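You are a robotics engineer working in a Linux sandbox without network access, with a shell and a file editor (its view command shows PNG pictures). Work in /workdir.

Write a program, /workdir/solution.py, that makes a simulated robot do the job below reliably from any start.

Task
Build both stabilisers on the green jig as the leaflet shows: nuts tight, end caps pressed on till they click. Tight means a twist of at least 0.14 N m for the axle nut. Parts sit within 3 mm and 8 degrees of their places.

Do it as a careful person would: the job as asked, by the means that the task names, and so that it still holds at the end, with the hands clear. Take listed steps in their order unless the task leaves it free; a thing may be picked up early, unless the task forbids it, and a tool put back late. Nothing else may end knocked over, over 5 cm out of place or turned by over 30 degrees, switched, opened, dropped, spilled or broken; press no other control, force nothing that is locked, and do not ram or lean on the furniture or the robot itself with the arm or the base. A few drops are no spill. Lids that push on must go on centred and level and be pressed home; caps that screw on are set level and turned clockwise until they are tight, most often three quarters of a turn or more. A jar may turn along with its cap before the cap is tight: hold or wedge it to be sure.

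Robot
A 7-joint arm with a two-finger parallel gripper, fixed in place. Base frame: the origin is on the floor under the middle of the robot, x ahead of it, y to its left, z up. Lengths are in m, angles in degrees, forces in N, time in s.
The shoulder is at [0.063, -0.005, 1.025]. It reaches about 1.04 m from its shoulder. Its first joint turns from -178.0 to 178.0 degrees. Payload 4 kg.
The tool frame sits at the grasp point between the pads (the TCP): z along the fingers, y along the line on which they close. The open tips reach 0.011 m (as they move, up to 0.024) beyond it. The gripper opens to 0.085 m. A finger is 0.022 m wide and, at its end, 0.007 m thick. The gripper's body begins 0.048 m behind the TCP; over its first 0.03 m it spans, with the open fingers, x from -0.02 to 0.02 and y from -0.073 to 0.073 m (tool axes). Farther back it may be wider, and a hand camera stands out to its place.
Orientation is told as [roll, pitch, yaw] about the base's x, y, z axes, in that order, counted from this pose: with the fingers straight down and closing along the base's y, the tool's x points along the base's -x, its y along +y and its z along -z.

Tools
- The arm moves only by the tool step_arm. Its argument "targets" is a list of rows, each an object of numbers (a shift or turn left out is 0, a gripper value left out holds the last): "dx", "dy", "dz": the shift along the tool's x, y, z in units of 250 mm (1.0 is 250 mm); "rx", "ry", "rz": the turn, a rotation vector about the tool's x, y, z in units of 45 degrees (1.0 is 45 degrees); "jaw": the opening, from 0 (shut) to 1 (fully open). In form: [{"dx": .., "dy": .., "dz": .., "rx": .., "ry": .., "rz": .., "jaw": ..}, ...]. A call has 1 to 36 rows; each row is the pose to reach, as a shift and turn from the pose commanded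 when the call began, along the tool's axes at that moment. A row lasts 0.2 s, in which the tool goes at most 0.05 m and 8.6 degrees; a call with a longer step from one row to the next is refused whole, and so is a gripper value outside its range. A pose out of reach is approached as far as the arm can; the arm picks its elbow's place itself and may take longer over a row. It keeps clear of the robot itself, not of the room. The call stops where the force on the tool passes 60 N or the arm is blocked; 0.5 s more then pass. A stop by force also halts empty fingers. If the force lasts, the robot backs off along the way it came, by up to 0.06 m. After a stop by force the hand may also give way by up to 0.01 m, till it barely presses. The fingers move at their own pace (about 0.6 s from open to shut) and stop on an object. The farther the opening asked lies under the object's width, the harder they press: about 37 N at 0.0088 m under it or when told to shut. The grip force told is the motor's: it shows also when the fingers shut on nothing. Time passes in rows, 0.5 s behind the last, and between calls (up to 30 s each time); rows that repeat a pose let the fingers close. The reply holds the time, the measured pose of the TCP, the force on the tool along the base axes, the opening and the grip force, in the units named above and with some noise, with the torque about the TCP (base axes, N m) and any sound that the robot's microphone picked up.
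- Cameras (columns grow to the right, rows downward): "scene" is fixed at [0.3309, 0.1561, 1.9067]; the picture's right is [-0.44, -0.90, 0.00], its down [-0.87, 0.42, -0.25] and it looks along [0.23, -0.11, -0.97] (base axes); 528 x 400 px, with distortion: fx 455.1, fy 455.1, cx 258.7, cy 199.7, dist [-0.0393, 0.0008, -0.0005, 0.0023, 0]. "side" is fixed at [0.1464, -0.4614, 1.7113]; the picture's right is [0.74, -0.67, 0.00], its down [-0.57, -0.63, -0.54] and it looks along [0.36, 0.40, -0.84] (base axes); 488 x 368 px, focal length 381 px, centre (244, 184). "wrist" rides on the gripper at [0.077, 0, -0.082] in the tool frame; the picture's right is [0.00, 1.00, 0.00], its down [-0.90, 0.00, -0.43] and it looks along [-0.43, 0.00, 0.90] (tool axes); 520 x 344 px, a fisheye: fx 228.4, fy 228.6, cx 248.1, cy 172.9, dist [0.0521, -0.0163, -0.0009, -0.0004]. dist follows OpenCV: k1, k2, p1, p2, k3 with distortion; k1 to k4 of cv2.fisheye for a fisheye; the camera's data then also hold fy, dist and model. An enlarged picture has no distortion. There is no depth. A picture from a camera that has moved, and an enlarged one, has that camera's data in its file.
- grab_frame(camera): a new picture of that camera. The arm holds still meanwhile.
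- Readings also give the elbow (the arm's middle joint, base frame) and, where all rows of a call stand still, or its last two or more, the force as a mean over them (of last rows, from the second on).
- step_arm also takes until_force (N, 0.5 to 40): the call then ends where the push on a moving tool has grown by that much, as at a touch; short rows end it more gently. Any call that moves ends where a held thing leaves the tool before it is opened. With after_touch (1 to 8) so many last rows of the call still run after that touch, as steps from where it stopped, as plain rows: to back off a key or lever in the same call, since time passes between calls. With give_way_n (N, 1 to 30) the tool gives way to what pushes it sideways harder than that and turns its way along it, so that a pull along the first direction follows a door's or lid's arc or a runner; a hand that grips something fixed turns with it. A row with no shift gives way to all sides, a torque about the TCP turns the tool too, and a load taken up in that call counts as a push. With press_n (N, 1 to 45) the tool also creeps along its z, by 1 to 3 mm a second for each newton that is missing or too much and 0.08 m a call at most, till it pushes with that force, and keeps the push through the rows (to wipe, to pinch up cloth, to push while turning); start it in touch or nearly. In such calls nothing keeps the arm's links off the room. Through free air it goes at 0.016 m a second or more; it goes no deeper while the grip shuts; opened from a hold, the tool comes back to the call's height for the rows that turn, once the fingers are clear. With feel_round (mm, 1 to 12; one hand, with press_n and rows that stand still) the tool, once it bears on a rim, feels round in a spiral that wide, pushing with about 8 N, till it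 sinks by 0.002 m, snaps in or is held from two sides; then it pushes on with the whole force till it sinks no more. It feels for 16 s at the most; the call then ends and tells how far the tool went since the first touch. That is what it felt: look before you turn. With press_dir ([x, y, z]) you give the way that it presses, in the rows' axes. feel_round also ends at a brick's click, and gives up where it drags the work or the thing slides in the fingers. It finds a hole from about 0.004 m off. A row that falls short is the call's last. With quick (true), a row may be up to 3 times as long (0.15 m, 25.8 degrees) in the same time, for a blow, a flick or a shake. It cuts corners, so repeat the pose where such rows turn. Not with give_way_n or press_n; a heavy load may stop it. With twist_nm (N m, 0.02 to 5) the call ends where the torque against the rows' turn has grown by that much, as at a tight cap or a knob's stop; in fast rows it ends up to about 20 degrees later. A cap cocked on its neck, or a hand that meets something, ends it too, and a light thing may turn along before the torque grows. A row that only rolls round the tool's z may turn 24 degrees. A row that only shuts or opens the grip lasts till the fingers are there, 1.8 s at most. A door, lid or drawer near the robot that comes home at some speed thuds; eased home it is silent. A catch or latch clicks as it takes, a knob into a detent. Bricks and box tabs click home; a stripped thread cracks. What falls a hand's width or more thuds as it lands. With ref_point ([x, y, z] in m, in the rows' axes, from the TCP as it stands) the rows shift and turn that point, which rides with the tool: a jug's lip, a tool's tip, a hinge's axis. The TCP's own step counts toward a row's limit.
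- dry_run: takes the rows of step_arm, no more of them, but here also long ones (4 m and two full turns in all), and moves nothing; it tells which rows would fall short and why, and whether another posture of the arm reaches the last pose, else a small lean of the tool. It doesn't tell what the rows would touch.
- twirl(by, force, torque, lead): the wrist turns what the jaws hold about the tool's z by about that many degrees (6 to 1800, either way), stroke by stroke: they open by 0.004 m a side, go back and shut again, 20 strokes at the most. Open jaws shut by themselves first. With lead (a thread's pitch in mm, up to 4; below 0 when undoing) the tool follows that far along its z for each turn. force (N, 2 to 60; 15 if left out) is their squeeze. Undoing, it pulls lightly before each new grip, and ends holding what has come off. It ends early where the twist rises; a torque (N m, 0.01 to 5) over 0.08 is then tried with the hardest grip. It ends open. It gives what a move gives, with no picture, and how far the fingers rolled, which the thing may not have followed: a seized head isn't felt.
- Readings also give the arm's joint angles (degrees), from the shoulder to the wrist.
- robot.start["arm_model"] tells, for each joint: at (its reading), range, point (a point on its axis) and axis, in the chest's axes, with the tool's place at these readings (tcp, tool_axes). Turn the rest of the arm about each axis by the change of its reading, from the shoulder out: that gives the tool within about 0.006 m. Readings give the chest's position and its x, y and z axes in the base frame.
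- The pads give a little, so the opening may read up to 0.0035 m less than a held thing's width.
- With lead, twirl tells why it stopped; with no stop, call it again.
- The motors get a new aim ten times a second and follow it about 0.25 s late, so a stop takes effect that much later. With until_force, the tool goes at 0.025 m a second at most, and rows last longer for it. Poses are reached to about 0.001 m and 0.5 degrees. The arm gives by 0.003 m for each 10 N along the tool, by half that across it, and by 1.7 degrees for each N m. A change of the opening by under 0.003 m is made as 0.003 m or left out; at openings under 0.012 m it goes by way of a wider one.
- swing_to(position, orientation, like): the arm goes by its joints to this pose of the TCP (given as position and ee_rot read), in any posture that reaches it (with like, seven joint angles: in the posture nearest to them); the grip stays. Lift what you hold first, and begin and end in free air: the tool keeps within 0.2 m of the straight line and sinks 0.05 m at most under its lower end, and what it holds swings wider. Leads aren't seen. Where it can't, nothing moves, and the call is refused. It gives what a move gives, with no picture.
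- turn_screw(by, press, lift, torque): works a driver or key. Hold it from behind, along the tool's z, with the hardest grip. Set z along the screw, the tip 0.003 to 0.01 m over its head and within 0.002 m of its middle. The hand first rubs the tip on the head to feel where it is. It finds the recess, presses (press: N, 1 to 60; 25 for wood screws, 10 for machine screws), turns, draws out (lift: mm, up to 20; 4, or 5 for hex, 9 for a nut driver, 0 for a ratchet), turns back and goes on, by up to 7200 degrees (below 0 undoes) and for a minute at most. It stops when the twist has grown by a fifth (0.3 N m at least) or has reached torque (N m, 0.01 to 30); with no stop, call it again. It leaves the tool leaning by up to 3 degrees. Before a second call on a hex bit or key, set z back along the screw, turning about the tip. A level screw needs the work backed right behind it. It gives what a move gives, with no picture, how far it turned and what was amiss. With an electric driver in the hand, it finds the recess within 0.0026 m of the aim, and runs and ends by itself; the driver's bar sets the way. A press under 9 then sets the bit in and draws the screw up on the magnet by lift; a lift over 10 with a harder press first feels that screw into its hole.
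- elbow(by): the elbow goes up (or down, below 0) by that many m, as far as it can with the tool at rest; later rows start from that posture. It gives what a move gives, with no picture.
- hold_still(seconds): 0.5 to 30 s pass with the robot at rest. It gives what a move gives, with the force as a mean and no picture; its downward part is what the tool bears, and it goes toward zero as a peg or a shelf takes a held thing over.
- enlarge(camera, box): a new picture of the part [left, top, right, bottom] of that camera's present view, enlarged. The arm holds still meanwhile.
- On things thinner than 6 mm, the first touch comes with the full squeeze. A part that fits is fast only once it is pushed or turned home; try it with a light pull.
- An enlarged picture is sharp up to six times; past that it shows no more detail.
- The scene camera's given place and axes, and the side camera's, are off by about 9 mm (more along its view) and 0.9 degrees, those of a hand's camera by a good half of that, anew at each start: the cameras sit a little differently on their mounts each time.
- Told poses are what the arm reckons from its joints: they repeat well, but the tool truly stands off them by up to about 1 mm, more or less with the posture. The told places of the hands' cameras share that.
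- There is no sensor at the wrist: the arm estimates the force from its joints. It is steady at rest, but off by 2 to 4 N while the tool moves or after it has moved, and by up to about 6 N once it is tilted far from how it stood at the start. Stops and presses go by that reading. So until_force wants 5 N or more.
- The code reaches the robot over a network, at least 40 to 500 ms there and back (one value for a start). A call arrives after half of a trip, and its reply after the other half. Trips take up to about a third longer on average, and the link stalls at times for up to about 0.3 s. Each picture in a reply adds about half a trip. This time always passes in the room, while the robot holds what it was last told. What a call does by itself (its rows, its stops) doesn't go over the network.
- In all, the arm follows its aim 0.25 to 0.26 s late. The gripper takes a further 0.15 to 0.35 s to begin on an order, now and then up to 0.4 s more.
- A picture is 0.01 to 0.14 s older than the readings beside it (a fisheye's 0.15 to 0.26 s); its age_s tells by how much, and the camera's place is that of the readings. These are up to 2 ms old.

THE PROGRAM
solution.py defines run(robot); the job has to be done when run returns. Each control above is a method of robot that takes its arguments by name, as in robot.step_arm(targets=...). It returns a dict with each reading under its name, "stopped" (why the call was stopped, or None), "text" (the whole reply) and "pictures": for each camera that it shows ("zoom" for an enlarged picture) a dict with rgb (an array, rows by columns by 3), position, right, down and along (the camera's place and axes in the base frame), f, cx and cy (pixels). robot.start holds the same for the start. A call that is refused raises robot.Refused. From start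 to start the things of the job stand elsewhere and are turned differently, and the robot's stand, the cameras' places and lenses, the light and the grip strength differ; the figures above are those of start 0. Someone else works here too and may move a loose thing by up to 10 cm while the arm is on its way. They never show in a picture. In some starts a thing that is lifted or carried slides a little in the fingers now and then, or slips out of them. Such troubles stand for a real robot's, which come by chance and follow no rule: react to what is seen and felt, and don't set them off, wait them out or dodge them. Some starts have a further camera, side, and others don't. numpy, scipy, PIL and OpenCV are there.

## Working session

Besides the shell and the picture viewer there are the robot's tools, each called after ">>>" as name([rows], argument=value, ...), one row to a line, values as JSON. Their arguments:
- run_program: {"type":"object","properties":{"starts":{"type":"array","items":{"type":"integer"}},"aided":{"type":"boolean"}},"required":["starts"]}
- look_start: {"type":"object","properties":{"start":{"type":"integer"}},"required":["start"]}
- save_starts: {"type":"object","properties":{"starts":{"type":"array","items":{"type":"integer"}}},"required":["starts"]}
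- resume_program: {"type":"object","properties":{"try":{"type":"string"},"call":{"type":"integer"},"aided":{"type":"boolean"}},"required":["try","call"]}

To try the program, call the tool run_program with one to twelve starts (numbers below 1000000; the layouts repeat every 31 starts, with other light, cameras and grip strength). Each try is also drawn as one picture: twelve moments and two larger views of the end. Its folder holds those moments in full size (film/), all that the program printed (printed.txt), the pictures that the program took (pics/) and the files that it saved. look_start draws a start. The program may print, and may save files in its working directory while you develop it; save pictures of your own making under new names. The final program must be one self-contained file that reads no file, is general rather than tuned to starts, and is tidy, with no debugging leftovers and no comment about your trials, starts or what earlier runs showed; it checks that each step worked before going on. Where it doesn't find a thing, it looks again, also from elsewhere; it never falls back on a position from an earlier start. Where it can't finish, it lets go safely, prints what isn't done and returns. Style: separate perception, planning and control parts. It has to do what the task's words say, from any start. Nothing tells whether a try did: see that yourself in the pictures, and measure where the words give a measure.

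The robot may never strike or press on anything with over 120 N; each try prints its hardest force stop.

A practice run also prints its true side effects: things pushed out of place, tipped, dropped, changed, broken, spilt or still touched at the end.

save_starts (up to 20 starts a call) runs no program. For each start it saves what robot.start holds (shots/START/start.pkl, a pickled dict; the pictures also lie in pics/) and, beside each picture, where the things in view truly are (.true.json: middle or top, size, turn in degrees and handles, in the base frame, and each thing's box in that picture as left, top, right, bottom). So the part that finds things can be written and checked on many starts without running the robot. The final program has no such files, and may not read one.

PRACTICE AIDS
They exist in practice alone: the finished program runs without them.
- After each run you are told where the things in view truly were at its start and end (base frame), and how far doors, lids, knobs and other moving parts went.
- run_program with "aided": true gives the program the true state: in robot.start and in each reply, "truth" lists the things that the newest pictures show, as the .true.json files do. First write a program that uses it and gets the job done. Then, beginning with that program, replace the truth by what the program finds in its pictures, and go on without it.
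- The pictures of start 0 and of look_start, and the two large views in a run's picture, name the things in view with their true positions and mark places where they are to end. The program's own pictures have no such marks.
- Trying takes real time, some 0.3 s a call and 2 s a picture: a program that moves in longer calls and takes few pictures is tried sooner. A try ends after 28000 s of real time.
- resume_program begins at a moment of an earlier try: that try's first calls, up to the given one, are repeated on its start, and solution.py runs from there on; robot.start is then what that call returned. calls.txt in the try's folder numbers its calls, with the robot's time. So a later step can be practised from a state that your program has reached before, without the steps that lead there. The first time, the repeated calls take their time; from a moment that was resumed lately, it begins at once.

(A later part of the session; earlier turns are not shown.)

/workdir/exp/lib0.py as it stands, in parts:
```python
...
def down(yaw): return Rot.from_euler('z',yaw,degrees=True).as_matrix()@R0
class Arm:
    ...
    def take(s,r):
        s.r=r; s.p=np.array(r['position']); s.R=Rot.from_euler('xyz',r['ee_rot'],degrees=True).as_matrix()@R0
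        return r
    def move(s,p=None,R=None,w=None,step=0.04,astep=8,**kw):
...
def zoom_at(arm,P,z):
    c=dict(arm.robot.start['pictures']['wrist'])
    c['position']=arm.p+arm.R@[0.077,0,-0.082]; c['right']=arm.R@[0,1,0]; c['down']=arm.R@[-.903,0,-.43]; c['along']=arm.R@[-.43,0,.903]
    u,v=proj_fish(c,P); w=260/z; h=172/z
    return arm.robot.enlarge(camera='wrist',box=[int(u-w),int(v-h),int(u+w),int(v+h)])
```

View /workdir/tmp/a.png

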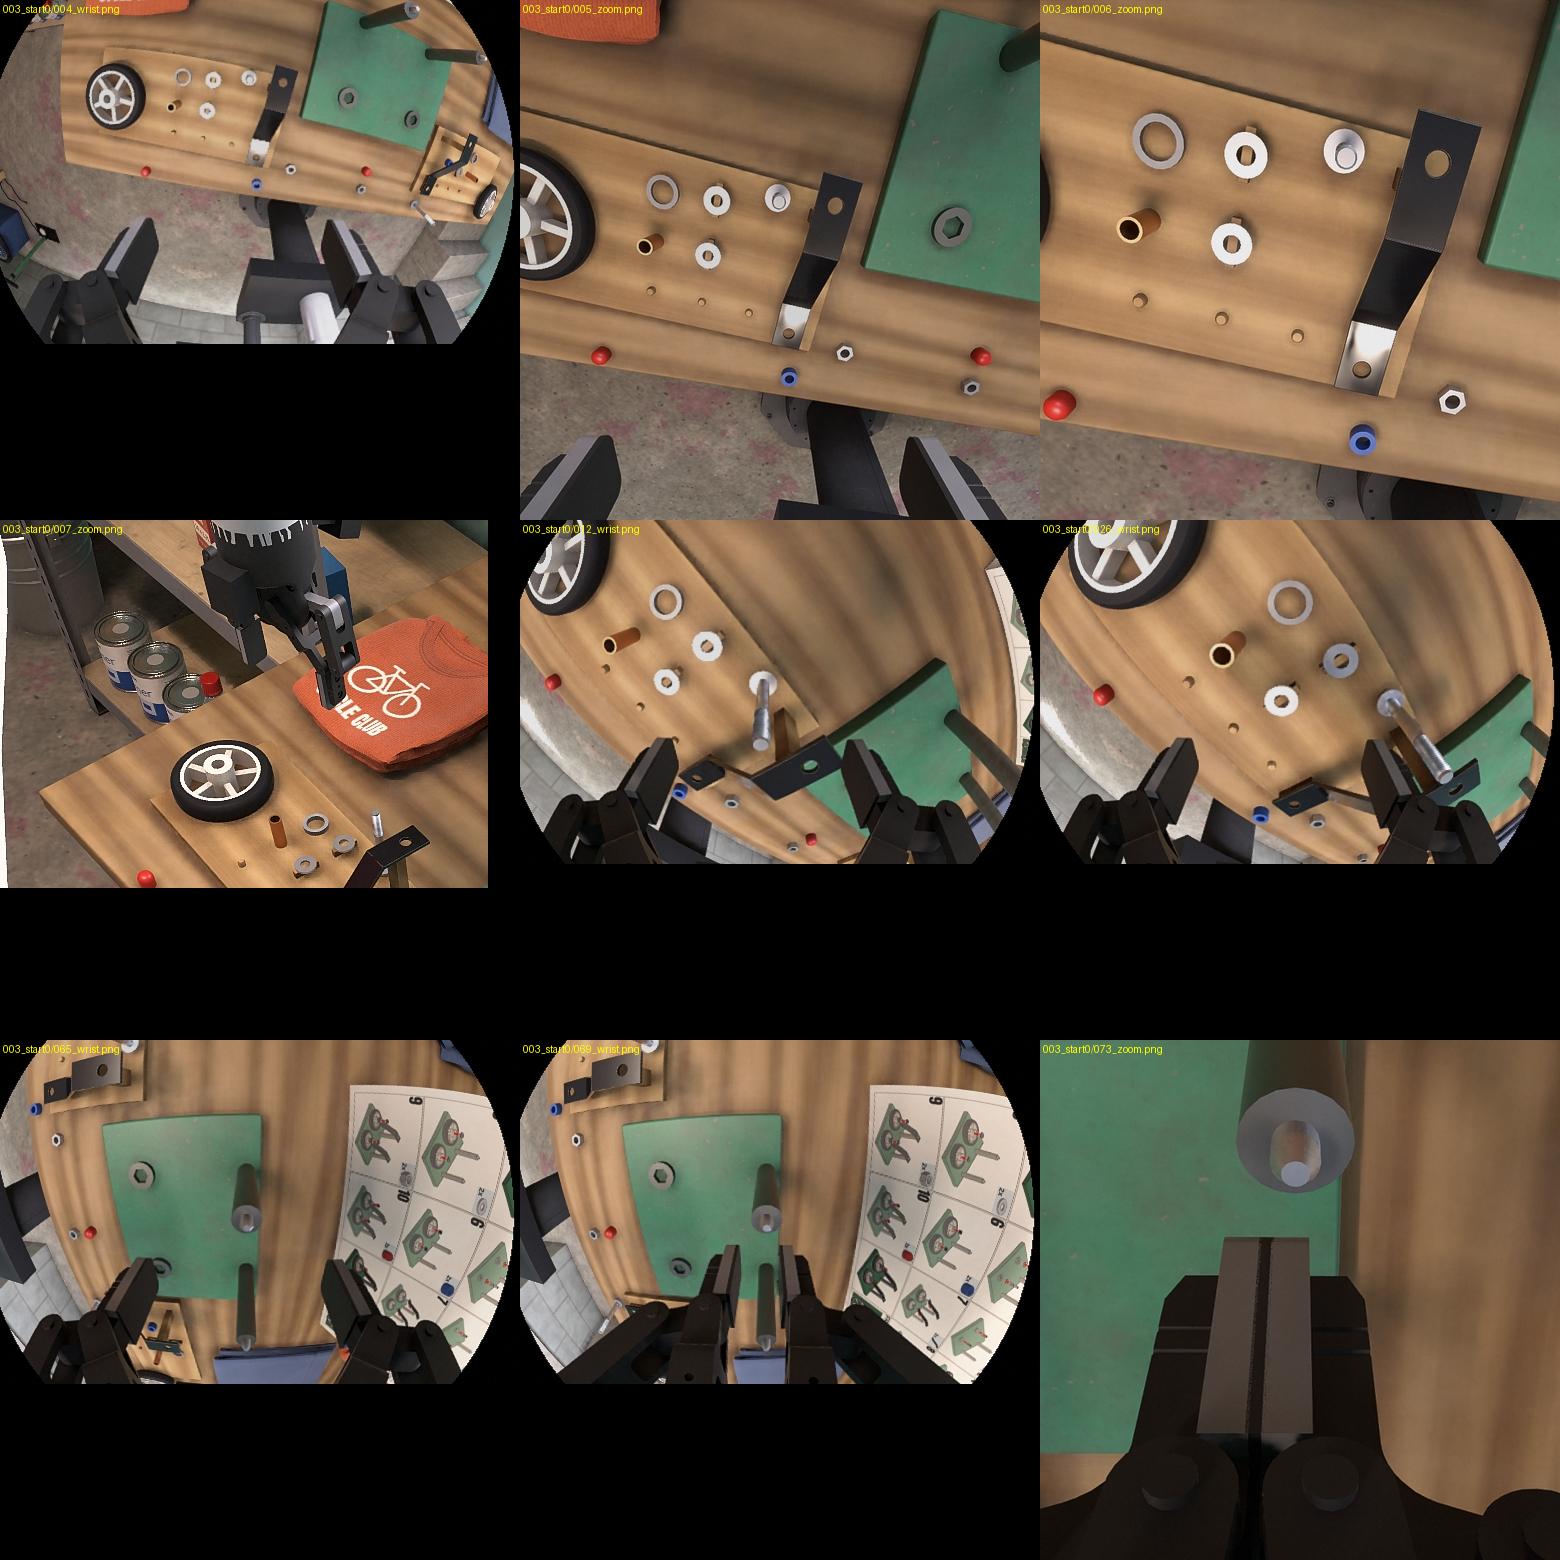

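View /workdir/tmp/b.png

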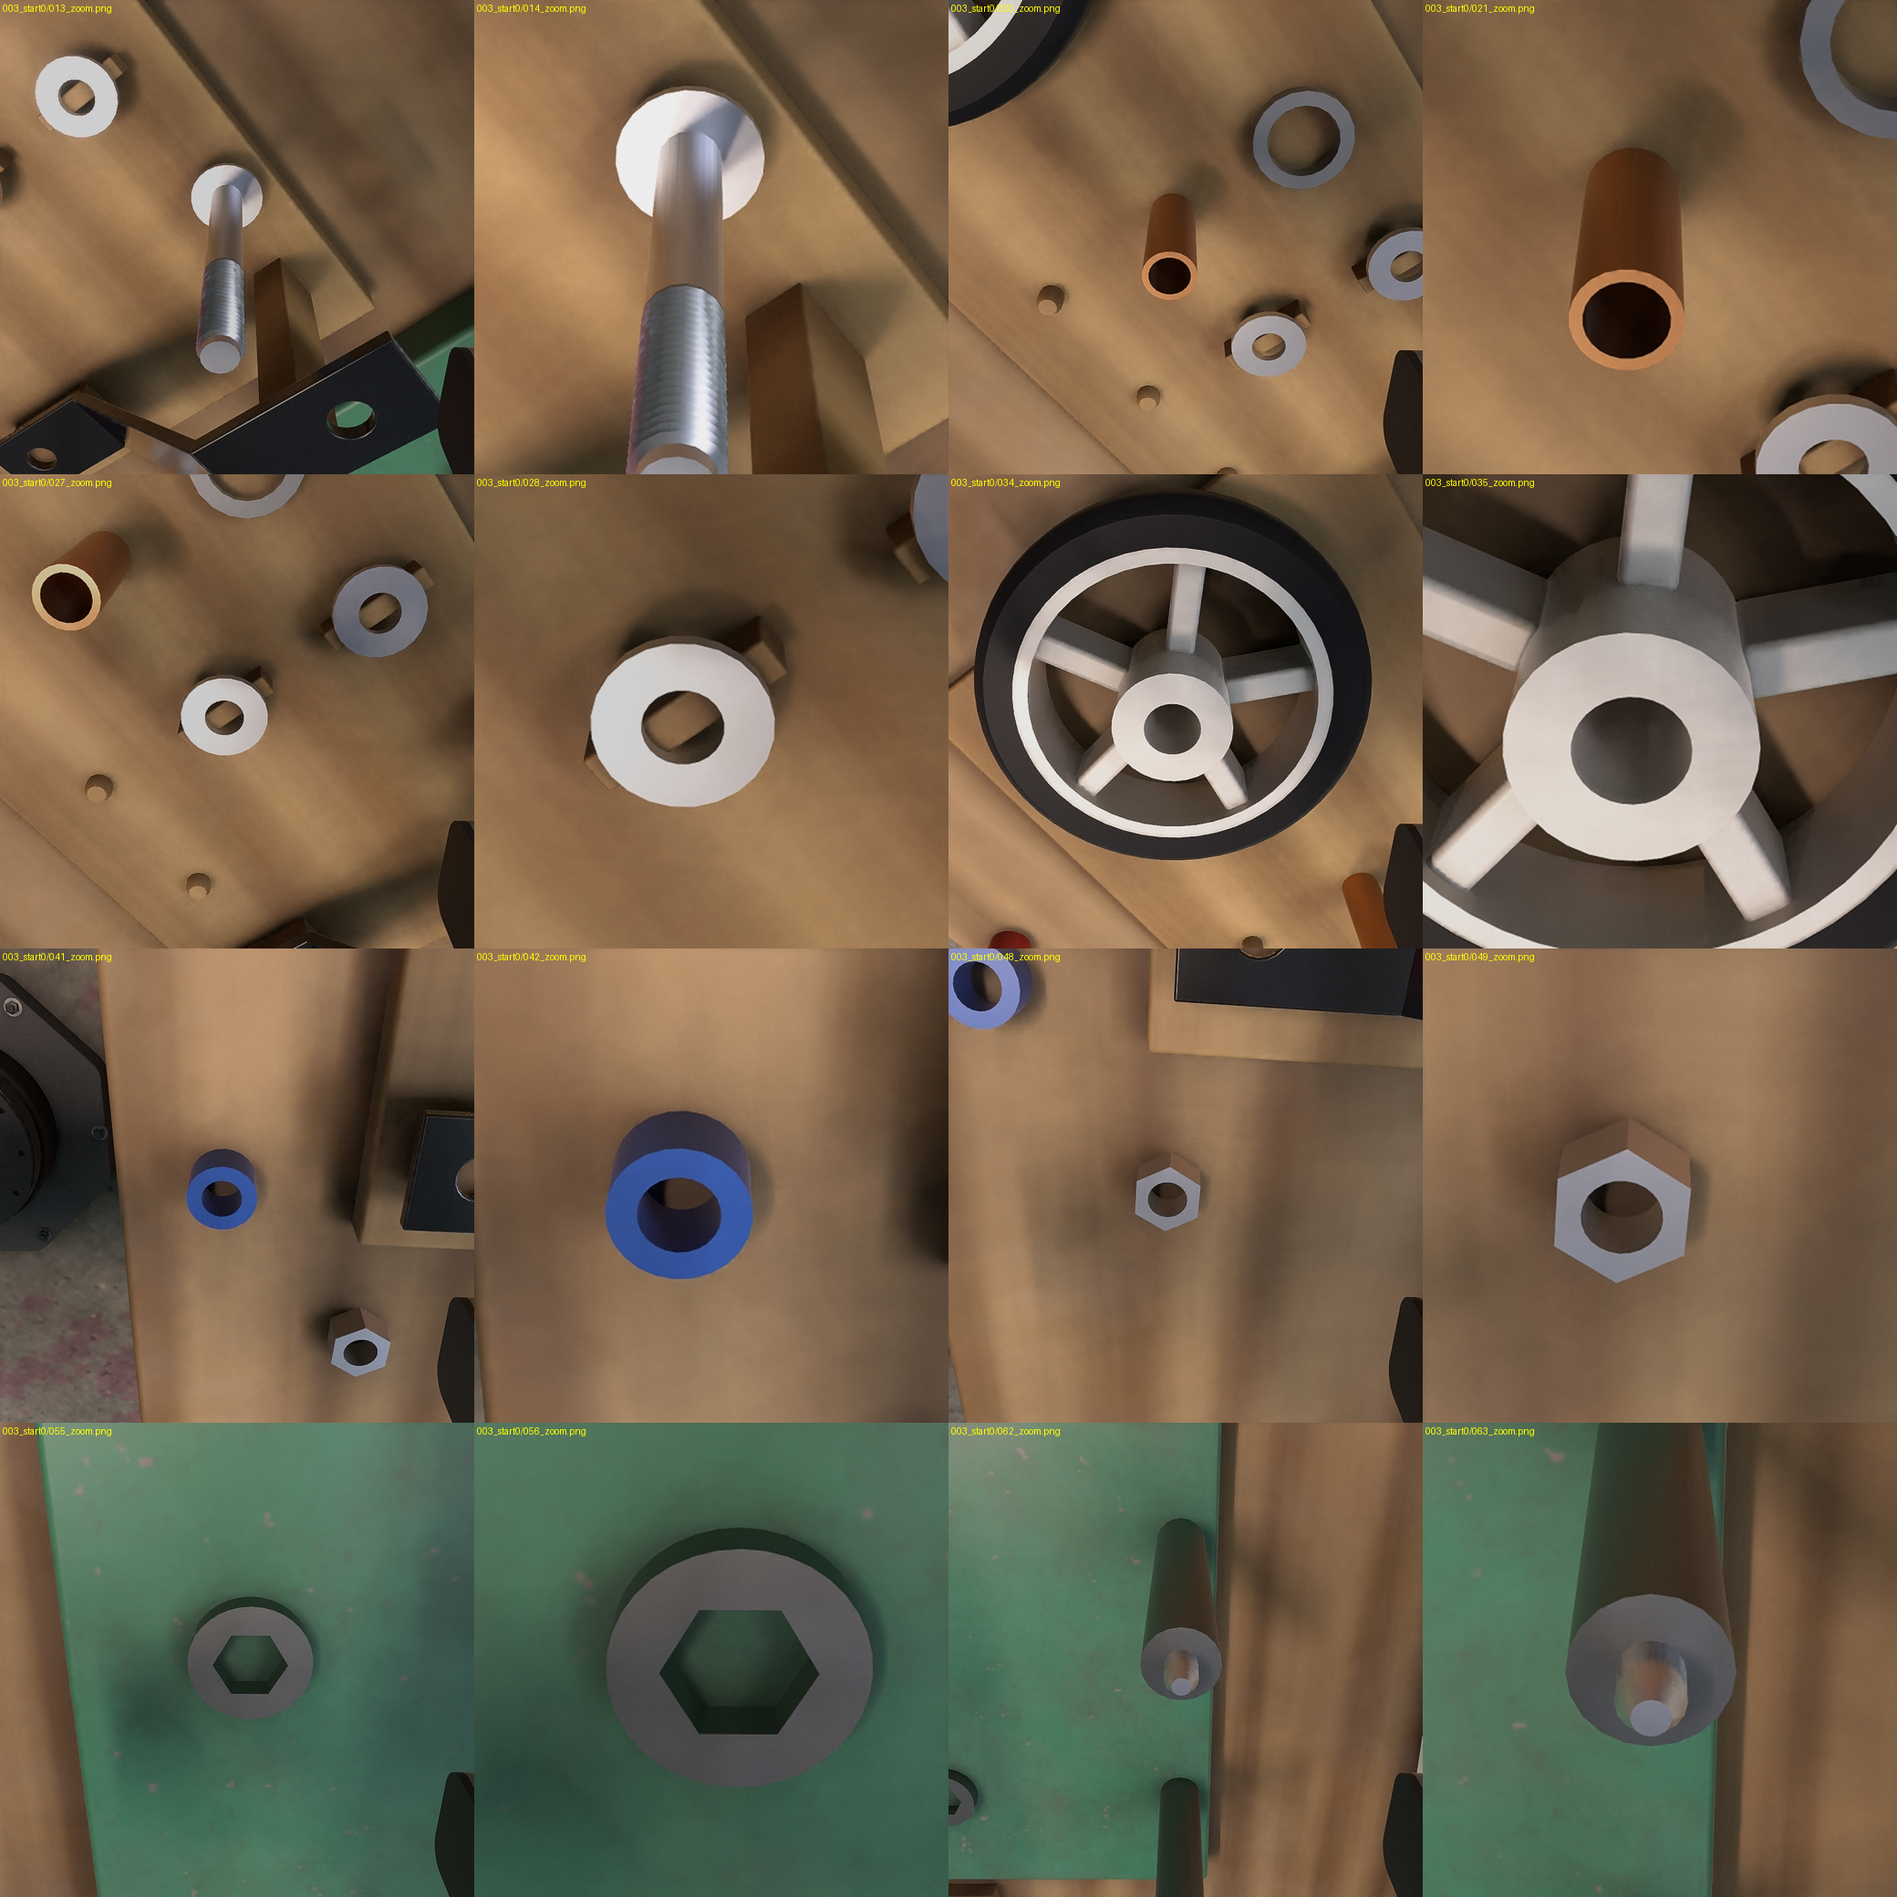

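```bash
cd /workdir && cat > exp/e2.py <<'EOF'
def view(a,P,yaw,dist,tilt=0,z=6,off=0):
    # camera axis through P; tilt about tool y (positive: flatter view)
    R=down(yaw)@Rot.from_euler('y',-tilt,degrees=True).as_matrix()
    d=R@Rot.from_euler('y',off,degrees=True).apply([-.43,0,.903])
    p=np.array(P)-dist*d-R@[0.077,0,-0.082]
    r=a.move(p,R)
    print(np.round(p,4),r['position'],r['ee_rot'],r['joint angles'],r['stopped'])
    zoom_at(a,P,z)
def run(robot):
    a=Arm(robot); T=robot.start['truth']
    j=[t for t in T if 'jig' in t['name']][0]; y0=j['yaw']+90
    J=Rot.from_euler('z',j['yaw'],degrees=True).as_matrix()
    S=np.array([*j['centre'][:2],0.768])+J@[0.075,-0.055,0]
    t=time.time()
    a.move([*a.p[:2],1.0],down(y0-90))
    for yaw,dist,tilt,off in [(-90,.24,0,0),(-90,.18,0,0),(-135,.2,0,0),(-180,.2,0,0),(-225,.2,0,0),(-270,.2,0,0),(-270,.3,0,0),(-270,.2,25,0),(-270,.2,-25,0),(-180,.25,-25,0),(-180,.3,0,20),(-90,.2,-25,0),(-90,.2,25,0),(-90,.18,0,0)]:
        view(a,S,y0+yaw,dist,tilt,off=off)
    zoom_at(a,S,6)
    print(time.time()-t)
    for w in (0.085,0.05,0.02,0):
        r=a.move(w=w); print(r['grip_width'])
        zoom_at(a,a.p+a.R@[0,0,0.02],2.2 if w>0.03 else 5)
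    for k in range(3):
        r=robot.hold_still(seconds=0.5); print(r['position'],r['ee_rot'],r['wrist_force'],r.get('mean force'))
    # touch the plate
    Q=np.array([*j['centre'][:2],0.80])+J@[0,-0.055,0]
    a.move(Q)
    r=a.move(Q-[0,0,0.03],until_force=6,step=0.002); print(r['text'])
    for k in range(4):
        r=a.take(robot.step_arm(targets=[{'dz':0.001/0.25}]*3)); print(r['position'],r['ee_rot'],r['wrist_force'],r.get('mean force'))
    zoom_at(a,a.p+a.R@[0,0,0.02],5)
    for k in range(8):
        r=a.take(robot.step_arm(targets=[{'dz':-0.001/0.25}]*3)); print(r['position'],r['ee_rot'],r['wrist_force'],r.get('mean force'))
    for k in range(10):
        r=a.take(robot.step_arm(targets=[{'dx':0.0002/0.25*(1 if k<5 else -1)}])); print(r['position'],r['ee_rot'],r['wrist_force'])
    a.move(Q+[0,0,0.1])
    print(time.time()-t)
EOF
cat exp/lib0.py exp/e2.py > solution.py
```

```text
(no output)
```

>>> run_program(starts=[0,3,17,12], aided=true)

```text
start 0: the program ran to its end; ended at 76 s after 67 calls; force stops 0; side effects: none; picture: runs/004_start0/film.png
truly, at the start (base frame, m): stabiliser jig middle [0.665, 0.07, 0.818], turned -90.0 degrees; axle bolt middle [0.612, 0.305, 0.796], turned -22.0 degrees; brass bush middle [0.553, 0.413, 0.771], turned -93.0 degrees; stabiliser wheel middle [0.554, 0.526, 0.77], turned -173.0 degrees; wide washer middle [0.6, 0.358, 0.762], turned -93.0 degrees; wide washer middle [0.55, 0.361, 0.762], turned -93.0 degrees; spacer middle [0.426, 0.255, 0.746], turned 11.0 degrees; cranked bracket middle [0.554, 0.266, 0.796], turned -93.0 degrees; axle bolt middle [0.437, -0.128, 0.784], turned 107.0 degrees; brass bush middle [0.547, -0.271, 0.771], turned -90.0 degrees; stabiliser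 wheel middle [0.488, -0.437, 0.769], turned 63.0 degrees; wide washer middle [0.597, -0.22, 0.762], turned -90.0 degrees; wide washer middle [0.547, -0.219, 0.762], turned -90.0 degrees; spacer middle [0.559, -0.168, 0.758], turned -86.0 degrees; cranked bracket middle [0.557, -0.124, 0.796], turned -90.0 degrees; axle nut middle [0.469, 0.2, 0.745], turned 56.0 degrees
truly, at the end (base frame, m): stabiliser jig middle [0.665, 0.07, 0.818], turned -90.0 degrees; axle bolt middle [0.612, 0.305, 0.796], turned -22.0 degrees; brass bush middle [0.553, 0.413, 0.771], turned -93.0 degrees; stabiliser wheel middle [0.554, 0.526, 0.77], turned -173.0 degrees; wide washer middle [0.6, 0.358, 0.762], turned -93.0 degrees; wide washer middle [0.55, 0.361, 0.762], turned -93.0 degrees; spacer middle [0.426, 0.255, 0.746], turned 11.0 degrees; cranked bracket middle [0.554, 0.266, 0.796], turned -93.0 degrees; axle bolt middle [0.437, -0.128, 0.784], turned 107.0 degrees; brass bush middle [0.547, -0.271, 0.771], turned -90.0 degrees; stabiliser wheel middle [0.488, -0.437, 0.769], turned 63.0 degrees; wide washer middle [0.597, -0.22, 0.762], turned -90.0 degrees; wide washer middle [0.547, -0.219, 0.762], turned -90.0 degrees; spacer middle [0.559, -0.168, 0.758], turned -86.0 degrees; cranked bracket middle [0.557, -0.124, 0.796], turned -90.0 degrees; axle nut middle [0.469, 0.2, 0.745], turned 56.0 degrees
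43.4, -4.7, 80.3, 4.0, 56.5, 87.9] None
51.57113718986511
0.085
0.0499
0.0199
0.0
[0.61, -0.0049, 0.8485] [0.0, -0.1, -89.8] [-0.5, 0.8, -0.3] [-0.44, 0.83, -0.36]
[0.61, -0.005, 0.8485] [0.0, -0.1, -89.8] [-0.5, 0.9, -0.3] [-0.42, 0.79, -0.35]
[0.6101, -0.005, 0.8485] [0.0, -0.1, -89.8] [-0.4, 0.8, -0.4] [-0.4, 0.8, -0.34]
t: 49.7
position: [0.6094, 0.0702, 0.7857]
ee_rot: [0.0, -0.1, -89.7]
wrist_force: [-0.9, 0.3, 1.1]
moment: [-0.11, -0.05, -0.03]
grip_width: 0.0
finger_force: 26.5
joint angles: [4.7, 49.1, -4.5, 82.0, 4.6, 49.1, 79.6]
elbow: [0.377, 0.0211, 1.3009]
joints allow a turn about the tool's z of: [300.0, -130.0]
chest position: [-0.0001, -0.0001, 1.0246]
chest axes: [[1.0, 0.0, 0.0], [0.0, 1.0, 0.0], [0.0, 0.0, 1.0]]
stopped in row 10: the force on the tool changed by as much as was asked; the commanded pose now lies on the row's line, as far along as the tool got
[0.6099, 0.0702, 0.7857] [0.0, -0.1, -89.7] [-1.8, 0.5, 2.8] [-2.08, 0.65, 2.75]
[0.6099, 0.0702, 0.7857] [0.0, -0.1, -89.7] [-2.1, 0.4, 4.5] [-2.16, 0.43, 4.48]
[0.6099, 0.0702, 0.7856] [0.0, -0.1, -89.7] [-2.8, 0.3, 6.2] [-2.84, 0.3, 6.21]
[0.6099, 0.0702, 0.7856] [0.0, -0.1, -89.7] [-3.4, 0.3, 7.8] [-3.44, 0.27, 7.86]
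[0.6099, 0.0702, 0.7856] [0.0, -0.1, -89.7] [-2.8, 0.4, 6.3] [-2.8, 0.35, 6.22]
[0.6099, 0.0702, 0.7857] [0.0, -0.1, -89.7] [-2.2, 0.5, 4.5] [-2.13, 0.45, 4.5]
[0.6099, 0.0702, 0.7857] [0.0, -0.1, -89.7] [-1.4, 0.6, 2.9] [-1.44, 0.52, 2.92]
[0.6099, 0.0702, 0.7857] [0.0, -0.1, -89.8] [-0.4, 0.6, 0.7] [-0.54, 0.61, 0.85]
[0.61, 0.0704, 0.7865] [0.0, -0.1, -89.8] [-0.4, 0.4, -0.1] [-0.37, 0.45, -0.09]
[0.6098, 0.0702, 0.7878] [0.0, -0.1, -89.8] [-0.8, 0.5, -0.6] [-0.8, 0.48, -0.51]
[0.6099, 0.0702, 0.7886] [0.0, -0.1, -89.8] [-1.0, 0.7, -0.4] [-1.05, 0.63, -0.48]
[0.61, 0.0703, 0.7898] [0.0, -0.1, -89.7] [-0.9, 0.4, -0.6] [-0.9, 0.36, -0.57]
[0.61, 0.0703, 0.7897] [0.0, -0.1, -89.7] [-0.8, 0.3, -0.6]
[0.6104, 0.0714, 0.7897] [0.0, -0.1, -89.7] [-0.8, 0.3, -0.3]
[0.6103, 0.0713, 0.7896] [0.0, -0.1, -89.8] [-0.8, 0.3, -0.3]
[0.6103, 0.0713, 0.7897] [0.0, -0.1, -89.8] [-0.8, 0.2, -0.3]
[0.6103, 0.0713, 0.7896] [0.0, -0.1, -89.7] [-0.9, 0.2, -0.3]
[0.6103, 0.0713, 0.7896] [0.0, -0.1, -89.8] [-0.8, 0.2, -0.3]
[0.6103, 0.0713, 0.7896] [0.0, -0.1, -89.8] [-0.8, 0.2, -0.3]
[0.6103, 0.0713, 0.7896] [0.0, -0.1, -89.8] [-0.8, 0.3, -0.3]
[0.6103, 0.0713, 0.7896] [0.0, -0.1, -89.7] [-0.9, 0.2, -0.3]
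[0.6096, 0.0703, 0.7893] [0.0, -0.1, -89.7] [-0.8, 0.3, -0.3]
90.73696780204773

start 3: the program ran to its end; ended at 69 s after 67 calls; force stops 0; side effects: none; picture: runs/004_start3/film.png
truly, at the start (base frame, m): stabiliser jig middle [0.456, 0.484, 0.818], turned -45.0 degrees; axle bolt middle [0.067, 0.644, 0.796], turned 57.0 degrees; brass bush middle [0.115, 0.66, 0.771], turned -46.0 degrees; stabiliser wheel middle [-0.024, 0.697, 0.77], turned -118.0 degrees; wide washer middle [0.188, 0.658, 0.762], turned -46.0 degrees; wide washer middle [0.152, 0.623, 0.762], turned -46.0 degrees; spacer middle [0.198, 0.605, 0.758], turned 54.0 degrees; cranked bracket middle [0.225, 0.561, 0.796], turned -46.0 degrees; axle bolt middle [0.755, 0.03, 0.784], turned -66.0 degrees; brass bush middle [0.627, 0.171, 0.771], turned -43.0 degrees; stabiliser wheel middle [0.636, 0.054, 0.77], turned 41.0 degrees; wide washer middle [0.624, 0.243, 0.762], turned -43.0 degrees; wide washer middle [0.59, 0.207, 0.762], turned -43.0 degrees; spacer middle [0.452, 0.164, 0.746], turned 12.0 degrees; cranked bracket middle [0.527, 0.278, 0.796], turned -43.0 degrees; axle nut middle [0.135, 0.468, 0.745], turned -4.0 degrees
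truly, at the end (base frame, m): stabiliser jig middle [0.456, 0.484, 0.818], turned -45.0 degrees; axle bolt middle [0.067, 0.644, 0.796], turned 57.0 degrees; brass bush middle [0.115, 0.66, 0.771], turned -46.0 degrees; stabiliser wheel middle [-0.024, 0.697, 0.77], turned -118.0 degrees; wide washer middle [0.152, 0.623, 0.762], turned -46.0 degrees; spacer middle [0.198, 0.605, 0.758], turned 54.0 degrees; cranked bracket middle [0.225, 0.561, 0.796], turned -46.0 degrees; axle bolt middle [0.755, 0.03, 0.784], turned -66.0 degrees; brass bush middle [0.627, 0.171, 0.771], turned -43.0 degrees; stabiliser wheel middle [0.636, 0.054, 0.77], turned 41.0 degrees; wide washer middle [0.624, 0.243, 0.762], turned -43.0 degrees; wide washer middle [0.59, 0.207, 0.762], turned -43.0 degrees; spacer middle [0.452, 0.164, 0.746], turned 12.0 degrees; cranked bracket middle [0.527, 0.278, 0.796], turned -43.0 degrees; axle nut middle [0.135, 0.468, 0.745], turned -4.0 degrees; end cap middle [0.257, 0.45, 0.749], turned 37.0 degrees
.2, -44.9] [38.7, 45.8, -9.0, 75.7, 7.3, 59.1, 86.3] None
43.16111898422241
0.0853
0.0499
0.02
0.0
[0.4698, 0.3922, 0.8483] [-0.1, 0.1, -44.9] [-1.0, 0.4, -0.1] [-0.99, 0.39, -0.06]
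[0.4698, 0.3923, 0.8483] [-0.1, 0.1, -44.9] [-0.9, 0.5, 0.0] [-1.01, 0.38, -0.07]
[0.4698, 0.3923, 0.8484] [-0.1, 0.1, -44.9] [-1.1, 0.3, 0.0] [-1.0, 0.4, -0.05]
t: 44.1
position: [0.4168, 0.4452, 0.7858]
ee_rot: [-0.1, 0.1, -44.9]
wrist_force: [-0.2, -0.8, -0.6]
moment: [-0.16, 0.03, 0.09]
grip_width: 0.0
finger_force: 17.9
joint angles: [47.3, 51.1, -7.1, 77.7, 6.9, 51.7, 79.0]
elbow: [0.286, 0.2361, 1.29]
joints allow a turn about the tool's z of: [300.0, -130.0]
chest position: [-0.0001, 0.0, 1.0249]
chest axes: [[1.0, 0.0, 0.0], [0.0, 1.0, 0.0], [0.0, 0.0, 1.0]]
stopped in row 12: the force on the tool changed by as much as was asked; the commanded pose now lies on the row's line, as far along as the tool got
[0.4168, 0.4453, 0.7858] [0.0, 0.1, -44.9] [-0.1, -0.6, 0.9] [-0.09, -0.62, 0.68]
[0.4168, 0.4453, 0.7858] [0.0, 0.1, -44.9] [-0.3, -1.0, 2.9] [-0.43, -1.08, 2.81]
[0.4168, 0.4453, 0.7857] [0.0, 0.1, -44.9] [-0.8, -1.5, 4.6] [-0.85, -1.61, 4.56]
[0.4168, 0.4453, 0.7857] [0.0, 0.1, -44.9] [-1.2, -2.1, 6.2] [-1.22, -2.1, 6.18]
[0.4168, 0.4453, 0.7857] [0.0, 0.1, -44.9] [-0.9, -1.6, 4.6] [-0.83, -1.57, 4.57]
[0.4168, 0.4453, 0.7858] [0.0, 0.1, -44.9] [-0.4, -1.1, 3.0] [-0.48, -1.07, 2.91]
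[0.4168, 0.4453, 0.7858] [-0.1, 0.1, -44.9] [-0.2, -0.5, 1.4] [-0.11, -0.59, 1.34]
[0.4169, 0.4453, 0.7858] [-0.1, 0.1, -44.9] [0.3, -0.2, -1.0] [0.32, -0.12, -0.61]
[0.417, 0.4455, 0.787] [-0.1, 0.1, -44.9] [-0.8, 0.3, -0.8] [-0.78, 0.27, -0.91]
[0.417, 0.4454, 0.7881] [-0.1, 0.1, -44.9] [-1.2, 1.0, -1.0] [-1.11, 0.89, -0.89]
[0.417, 0.4451, 0.7891] [-0.1, 0.1, -44.9] [-1.9, 0.3, -0.7] [-1.83, 0.48, -0.65]
[0.417, 0.4454, 0.7901] [-0.1, 0.1, -44.9] [0.1, -0.6, -0.4] [-0.22, -0.53, -0.34]
[0.417, 0.4453, 0.79] [-0.1, 0.1, -44.9] [0.1, -0.5, -0.4]
[0.417, 0.4453, 0.79] [-0.1, 0.1, -44.9] [0.1, -0.7, -0.2]
[0.417, 0.4453, 0.79] [-0.1, 0.1, -44.9] [0.1, -0.6, -0.4]
[0.417, 0.4453, 0.79] [-0.1, 0.1, -44.9] [0.0, -0.6, -0.4]
[0.417, 0.4453, 0.79] [-0.1, 0.1, -44.9] [0.2, -0.7, -0.3]
[0.417, 0.4453, 0.79] [-0.1, 0.1, -44.9] [-0.1, -0.7, -0.4]
[0.417, 0.4453, 0.79] [-0.1, 0.1, -44.9] [0.0, -0.6, -0.4]
[0.417, 0.4453, 0.79] [-0.1, 0.1, -44.9] [0.2, -0.6, -0.3]
[0.417, 0.4453, 0.79] [-0.1, 0.1, -44.9] [0.1, -0.7, -0.4]
[0.417, 0.4453, 0.79] [-0.1, 0.1, -44.9] [0.2, -0.6, -0.4]
78.69253015518188

start 17: the program ran to its end; ended at 76 s after 67 calls; force stops 0; side effects: none; picture: runs/004_start17/film.png
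truly, at the start (base frame, m): stabiliser jig middle [0.615, 0.07, 0.818], turned -90.0 degrees; axle bolt middle [0.44, 0.091, 0.784], turned -101.0 degrees; brass bush middle [0.495, 0.417, 0.771], turned -90.0 degrees; stabiliser wheel middle [0.521, 0.577, 0.77], turned 51.0 degrees; wide washer middle [0.545, 0.365, 0.762], turned -90.0 degrees; wide washer middle [0.495, 0.365, 0.762], turned -90.0 degrees; spacer middle [0.683, 0.331, 0.746], turned 88.0 degrees; cranked bracket middle [0.504, 0.27, 0.796], turned -90.0 degrees; axle bolt middle [0.388, -0.201, 0.784], turned -31.0 degrees; brass bush middle [0.495, -0.277, 0.771], turned -90.0 degrees; stabiliser wheel middle [0.495, -0.365, 0.77], turned -90.0 degrees; wide washer middle [0.545, -0.225, 0.762], turned -90.0 degrees; wide washer middle [0.495, -0.225, 0.762], turned -90.0 degrees; spacer middle [0.377, -0.339, 0.746], turned -158.0 degrees; cranked bracket middle [0.504, -0.13, 0.796], turned -90.0 degrees; axle nut middle [0.413, 0.203, 0.745], turned 12.0 degrees
truly, at the end (base frame, m): stabiliser jig middle [0.615, 0.07, 0.818], turned -90.0 degrees; axle bolt middle [0.44, 0.091, 0.784], turned -101.0 degrees; brass bush middle [0.495, 0.417, 0.771], turned -90.0 degrees; stabiliser wheel middle [0.521, 0.577, 0.77], turned 51.0 degrees; wide washer middle [0.545, 0.365, 0.762], turned -90.0 degrees; wide washer middle [0.495, 0.365, 0.762], turned -90.0 degrees; spacer middle [0.683, 0.331, 0.746], turned 88.0 degrees; cranked bracket middle [0.504, 0.27, 0.796], turned -90.0 degrees; axle bolt middle [0.388, -0.201, 0.784], turned -31.0 degrees; brass bush middle [0.495, -0.277, 0.771], turned -90.0 degrees; stabiliser wheel middle [0.495, -0.365, 0.77], turned -90.0 degrees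; wide washer middle [0.545, -0.225, 0.762], turned -90.0 degrees; wide washer middle [0.495, -0.225, 0.762], turned -90.0 degrees; spacer middle [0.377, -0.339, 0.746], turned -158.0 degrees; cranked bracket middle [0.504, -0.13, 0.796], turned -90.0 degrees; axle nut middle [0.413, 0.203, 0.745], turned 12.0 degrees
0.6, 91.0, 24.9, 54.0, 70.0] None
48.17821216583252
0.0851
0.0502
0.0201
0.0
[0.56, -0.0048, 0.8485] [0.0, -0.1, -90.1] [-0.5, 1.2, -1.0] [-0.48, 1.19, -0.91]
[0.56, -0.0048, 0.8485] [0.0, -0.1, -90.1] [-0.4, 1.2, -0.9] [-0.44, 1.15, -0.92]
[0.56, -0.0048, 0.8485] [0.0, -0.1, -90.1] [-0.4, 1.2, -0.9] [-0.45, 1.18, -0.92]
t: 49.4
position: [0.5604, 0.0703, 0.786]
ee_rot: [0.0, -0.1, -90.1]
wrist_force: [-0.9, -0.7, 2.1]
moment: [-0.03, 0.07, 0.02]
grip_width: 0.0
finger_force: 13.3
joint angles: [-8.2, 47.7, -26.9, 92.7, 27.6, 46.4, 59.4]
elbow: [0.3649, -0.05, 1.3099]
joints allow a turn about the tool's z of: [300.0, -140.0]
chest position: [0.0, -0.0, 1.0247]
chest axes: [[1.0, 0.0, 0.0], [0.0, 1.0, 0.0], [0.0, 0.0, 1.0]]
stopped in row 10: the force on the tool changed by as much as was asked; the commanded pose now lies on the row's line, as far along as the tool got
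[0.5603, 0.0703, 0.786] [0.1, -0.1, -90.1] [-1.5, -0.9, 4.2] [-1.48, -0.87, 3.88]
[0.5603, 0.0703, 0.786] [0.1, -0.1, -90.1] [-2.1, -1.0, 6.1] [-2.1, -1.02, 6.08]
[0.5603, 0.0703, 0.786] [0.1, -0.1, -90.1] [-2.7, -1.1, 8.0] [-2.7, -1.13, 7.98]
[0.5603, 0.0703, 0.786] [0.1, -0.1, -90.1] [-3.3, -1.3, 9.9] [-3.3, -1.26, 9.86]
[0.5604, 0.0703, 0.786] [0.1, -0.1, -90.1] [-2.5, -1.2, 8.0] [-2.6, -1.11, 7.96]
[0.5604, 0.0703, 0.786] [0.1, -0.1, -90.1] [-2.0, -1.0, 6.1] [-1.97, -1.0, 6.08]
[0.5604, 0.0703, 0.786] [0.0, -0.1, -90.1] [-1.3, -0.8, 4.3] [-1.37, -0.83, 4.28]
[0.5604, 0.0703, 0.786] [0.0, -0.1, -90.1] [-0.6, -0.7, 1.9] [-0.7, -0.65, 2.2]
[0.5603, 0.0704, 0.787] [0.1, -0.1, -90.1] [-1.0, -0.8, 0.8] [-0.98, -0.81, 0.88]
[0.5602, 0.0703, 0.7879] [0.1, -0.1, -90.1] [-0.8, -1.1, 0.4] [-0.8, -1.05, 0.45]
[0.5601, 0.0703, 0.7892] [0.1, -0.1, -90.1] [-0.2, -1.1, -0.3] [-0.2, -1.1, -0.23]
[0.5603, 0.0701, 0.7902] [0.1, -0.1, -90.1] [-0.4, -1.0, -0.1] [-0.38, -1.02, -0.07]
[0.5603, 0.0701, 0.7901] [0.0, -0.1, -90.1] [-0.4, -1.0, -0.1]
[0.5603, 0.0701, 0.7901] [0.0, -0.1, -90.1] [-0.4, -0.9, -0.1]
[0.5594, 0.0709, 0.7901] [0.0, -0.1, -90.1] [0.0, -0.9, 0.0]
[0.5595, 0.0708, 0.7901] [0.1, -0.1, -90.1] [-0.1, -0.8, 0.1]
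[0.5595, 0.0708, 0.7901] [0.0, -0.1, -90.1] [0.1, -0.9, 0.1]
[0.5595, 0.0708, 0.7901] [0.0, -0.1, -90.1] [0.0, -0.8, 0.0]
[0.5595, 0.0708, 0.7901] [0.0, -0.1, -90.1] [-0.1, -0.8, 0.1]
[0.5595, 0.0708, 0.7901] [0.0, -0.1, -90.1] [0.0, -0.8, 0.1]
[0.5595, 0.0708, 0.7901] [0.0, -0.1, -90.1] [0.0, -0.8, 0.1]
[0.5603, 0.0701, 0.7902] [0.1, -0.1, -90.1] [-0.2, -0.5, 0.0]
85.21722412109375

start 12: the program ran to its end; ended at 71 s after 67 calls; force stops 0; side effects: none; picture: runs/004_start12/film.png
truly, at the start (base frame, m): stabiliser jig middle [0.421, 0.449, 0.818], turned -45.0 degrees; axle bolt middle [0.086, 0.46, 0.784], turned -105.0 degrees; brass bush middle [0.091, 0.61, 0.771], turned -45.0 degrees; stabiliser wheel middle [-0.063, 0.66, 0.77], turned -2.0 degrees; wide washer middle [0.163, 0.608, 0.762], turned -45.0 degrees; wide washer middle [0.127, 0.573, 0.762], turned -45.0 degrees; spacer middle [0.168, 0.547, 0.758], turned 150.0 degrees; cranked bracket middle [0.201, 0.512, 0.796], turned -45.0 degrees; axle bolt middle [0.378, 0.204, 0.784], turned -72.0 degrees; brass bush middle [0.581, 0.119, 0.771], turned -45.0 degrees; stabiliser wheel middle [0.677, -0.024, 0.768], turned -144.0 degrees; wide washer middle [0.58, 0.191, 0.762], turned -45.0 degrees; wide washer middle [0.544, 0.156, 0.762], turned -45.0 degrees; spacer middle [0.481, 0.167, 0.758], turned -15.0 degrees; cranked bracket middle [0.484, 0.229, 0.796], turned -45.0 degrees; axle nut middle [0.251, 0.406, 0.745], turned -164.0 degrees
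truly, at the end (base frame, m): stabiliser jig middle [0.421, 0.449, 0.818], turned -45.0 degrees; axle bolt middle [0.086, 0.46, 0.784], turned -105.0 degrees; brass bush middle [0.091, 0.61, 0.771], turned -45.0 degrees; stabiliser wheel middle [-0.063, 0.66, 0.77], turned -2.0 degrees; wide washer middle [0.163, 0.608, 0.762], turned -45.0 degrees; wide washer middle [0.127, 0.573, 0.762], turned -45.0 degrees; spacer middle [0.168, 0.547, 0.758], turned 150.0 degrees; cranked bracket middle [0.201, 0.512, 0.796], turned -45.0 degrees; axle bolt middle [0.378, 0.204, 0.784], turned -72.0 degrees; brass bush middle [0.581, 0.119, 0.771], turned -45.0 degrees; stabiliser wheel middle [0.677, -0.024, 0.768], turned -144.0 degrees; wide washer middle [0.58, 0.191, 0.762], turned -45.0 degrees; wide washer middle [0.544, 0.156, 0.762], turned -45.0 degrees; spacer middle [0.481, 0.167, 0.758], turned -15.0 degrees; cranked bracket middle [0.484, 0.229, 0.796], turned -45.0 degrees; axle nut middle [0.251, 0.406, 0.745], turned -164.0 degrees
1, -0.3, -44.9] [41.8, 39.7, -3.2, 87.7, 2.9, 52.7, 89.1] None
45.36561346054077
0.0853
0.0504
0.0204
0.0
[0.4355, 0.3563, 0.8492] [0.0, -0.3, -45.1] [-1.4, 1.0, -0.8] [-1.37, 0.96, -0.78]
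[0.4355, 0.3563, 0.8492] [0.0, -0.3, -45.1] [-1.3, 1.0, -0.8] [-1.33, 0.98, -0.77]
[0.4355, 0.3563, 0.8492] [0.0, -0.3, -45.1] [-1.4, 1.0, -0.8] [-1.38, 0.98, -0.77]
t: 46.0
position: [0.382, 0.4105, 0.7859]
ee_rot: [0.0, -0.3, -45.1]
wrist_force: [0.2, 0.5, 1.3]
moment: [-0.06, 0.05, 0.11]
grip_width: 0.0
finger_force: 19.9
joint angles: [50.0, 45.8, -3.1, 89.6, 3.6, 44.7, 80.2]
elbow: [0.2579, 0.227, 1.3191]
joints allow a turn about the tool's z of: [310.0, -140.0]
chest position: [0.0002, -0.0, 1.0249]
chest axes: [[1.0, 0.0, 0.0], [0.0, 1.0, 0.0], [0.0, 0.0, 1.0]]
stopped in row 10: the force on the tool changed by as much as was asked; the commanded pose now lies on the row's line, as far along as the tool got
[0.3817, 0.4105, 0.7859] [0.1, -0.3, -45.1] [2.3, 0.2, 3.2] [1.92, 0.18, 2.93]
[0.3816, 0.4106, 0.7858] [0.1, -0.2, -45.1] [1.2, -0.3, 5.4] [1.21, -0.33, 5.32]
[0.3816, 0.4105, 0.7858] [0.1, -0.2, -45.1] [0.8, -0.8, 7.2] [0.77, -0.88, 7.26]
[0.3816, 0.4105, 0.7858] [0.1, -0.2, -45.1] [0.5, -1.3, 9.1] [0.43, -1.35, 9.08]
[0.3816, 0.4106, 0.7858] [0.1, -0.2, -45.1] [0.8, -0.8, 7.2] [0.77, -0.79, 7.27]
[0.3816, 0.4106, 0.7858] [0.1, -0.2, -45.1] [1.1, -0.3, 5.5] [1.15, -0.29, 5.47]
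[0.3816, 0.4106, 0.7858] [0.1, -0.2, -45.1] [1.5, 0.2, 3.7] [1.4, 0.18, 3.72]
[0.3813, 0.4105, 0.7859] [0.0, -0.3, -45.1] [-0.3, 0.1, 1.6] [0.42, 0.26, 1.94]
[0.3813, 0.4105, 0.787] [0.0, -0.3, -45.1] [-0.8, 0.5, 1.1] [-0.74, 0.5, 1.08]
[0.3814, 0.4105, 0.7879] [0.0, -0.3, -45.1] [-1.0, 1.0, 0.8] [-1.01, 0.93, 0.76]
[0.3814, 0.4108, 0.7889] [0.0, -0.3, -45.1] [-1.3, 0.5, 0.1] [-1.17, 0.58, 0.21]
[0.3814, 0.4106, 0.79] [0.0, -0.3, -45.1] [0.0, 0.4, -0.4] [-0.04, 0.34, -0.3]
[0.3813, 0.4106, 0.7899] [0.0, -0.3, -45.1] [0.0, 0.3, -0.4]
[0.3813, 0.4106, 0.79] [0.0, -0.3, -45.1] [0.1, 0.3, -0.4]
[0.3813, 0.4106, 0.79] [0.0, -0.3, -45.1] [0.0, 0.4, -0.4]
[0.3813, 0.4106, 0.79] [0.0, -0.3, -45.1] [0.1, 0.3, -0.4]
[0.3802, 0.4109, 0.7901] [0.0, -0.3, -45.1] [0.6, 0.2, -0.9]
[0.3803, 0.4109, 0.7901] [0.0, -0.3, -45.1] [0.6, 0.2, -1.0]
[0.3803, 0.4108, 0.79] [0.0, -0.3, -45.1] [0.5, 0.2, -0.9]
[0.3815, 0.4105, 0.7902] [0.0, -0.3, -45.1] [-0.8, 0.1, -1.1]
[0.3814, 0.4106, 0.7901] [0.0, -0.3, -45.1] [-0.9, 0.1, -1.1]
[0.3814, 0.4106, 0.7902] [0.0, -0.3, -45.1] [-0.8, 0.1, -1.1]
82.30676484107971
```

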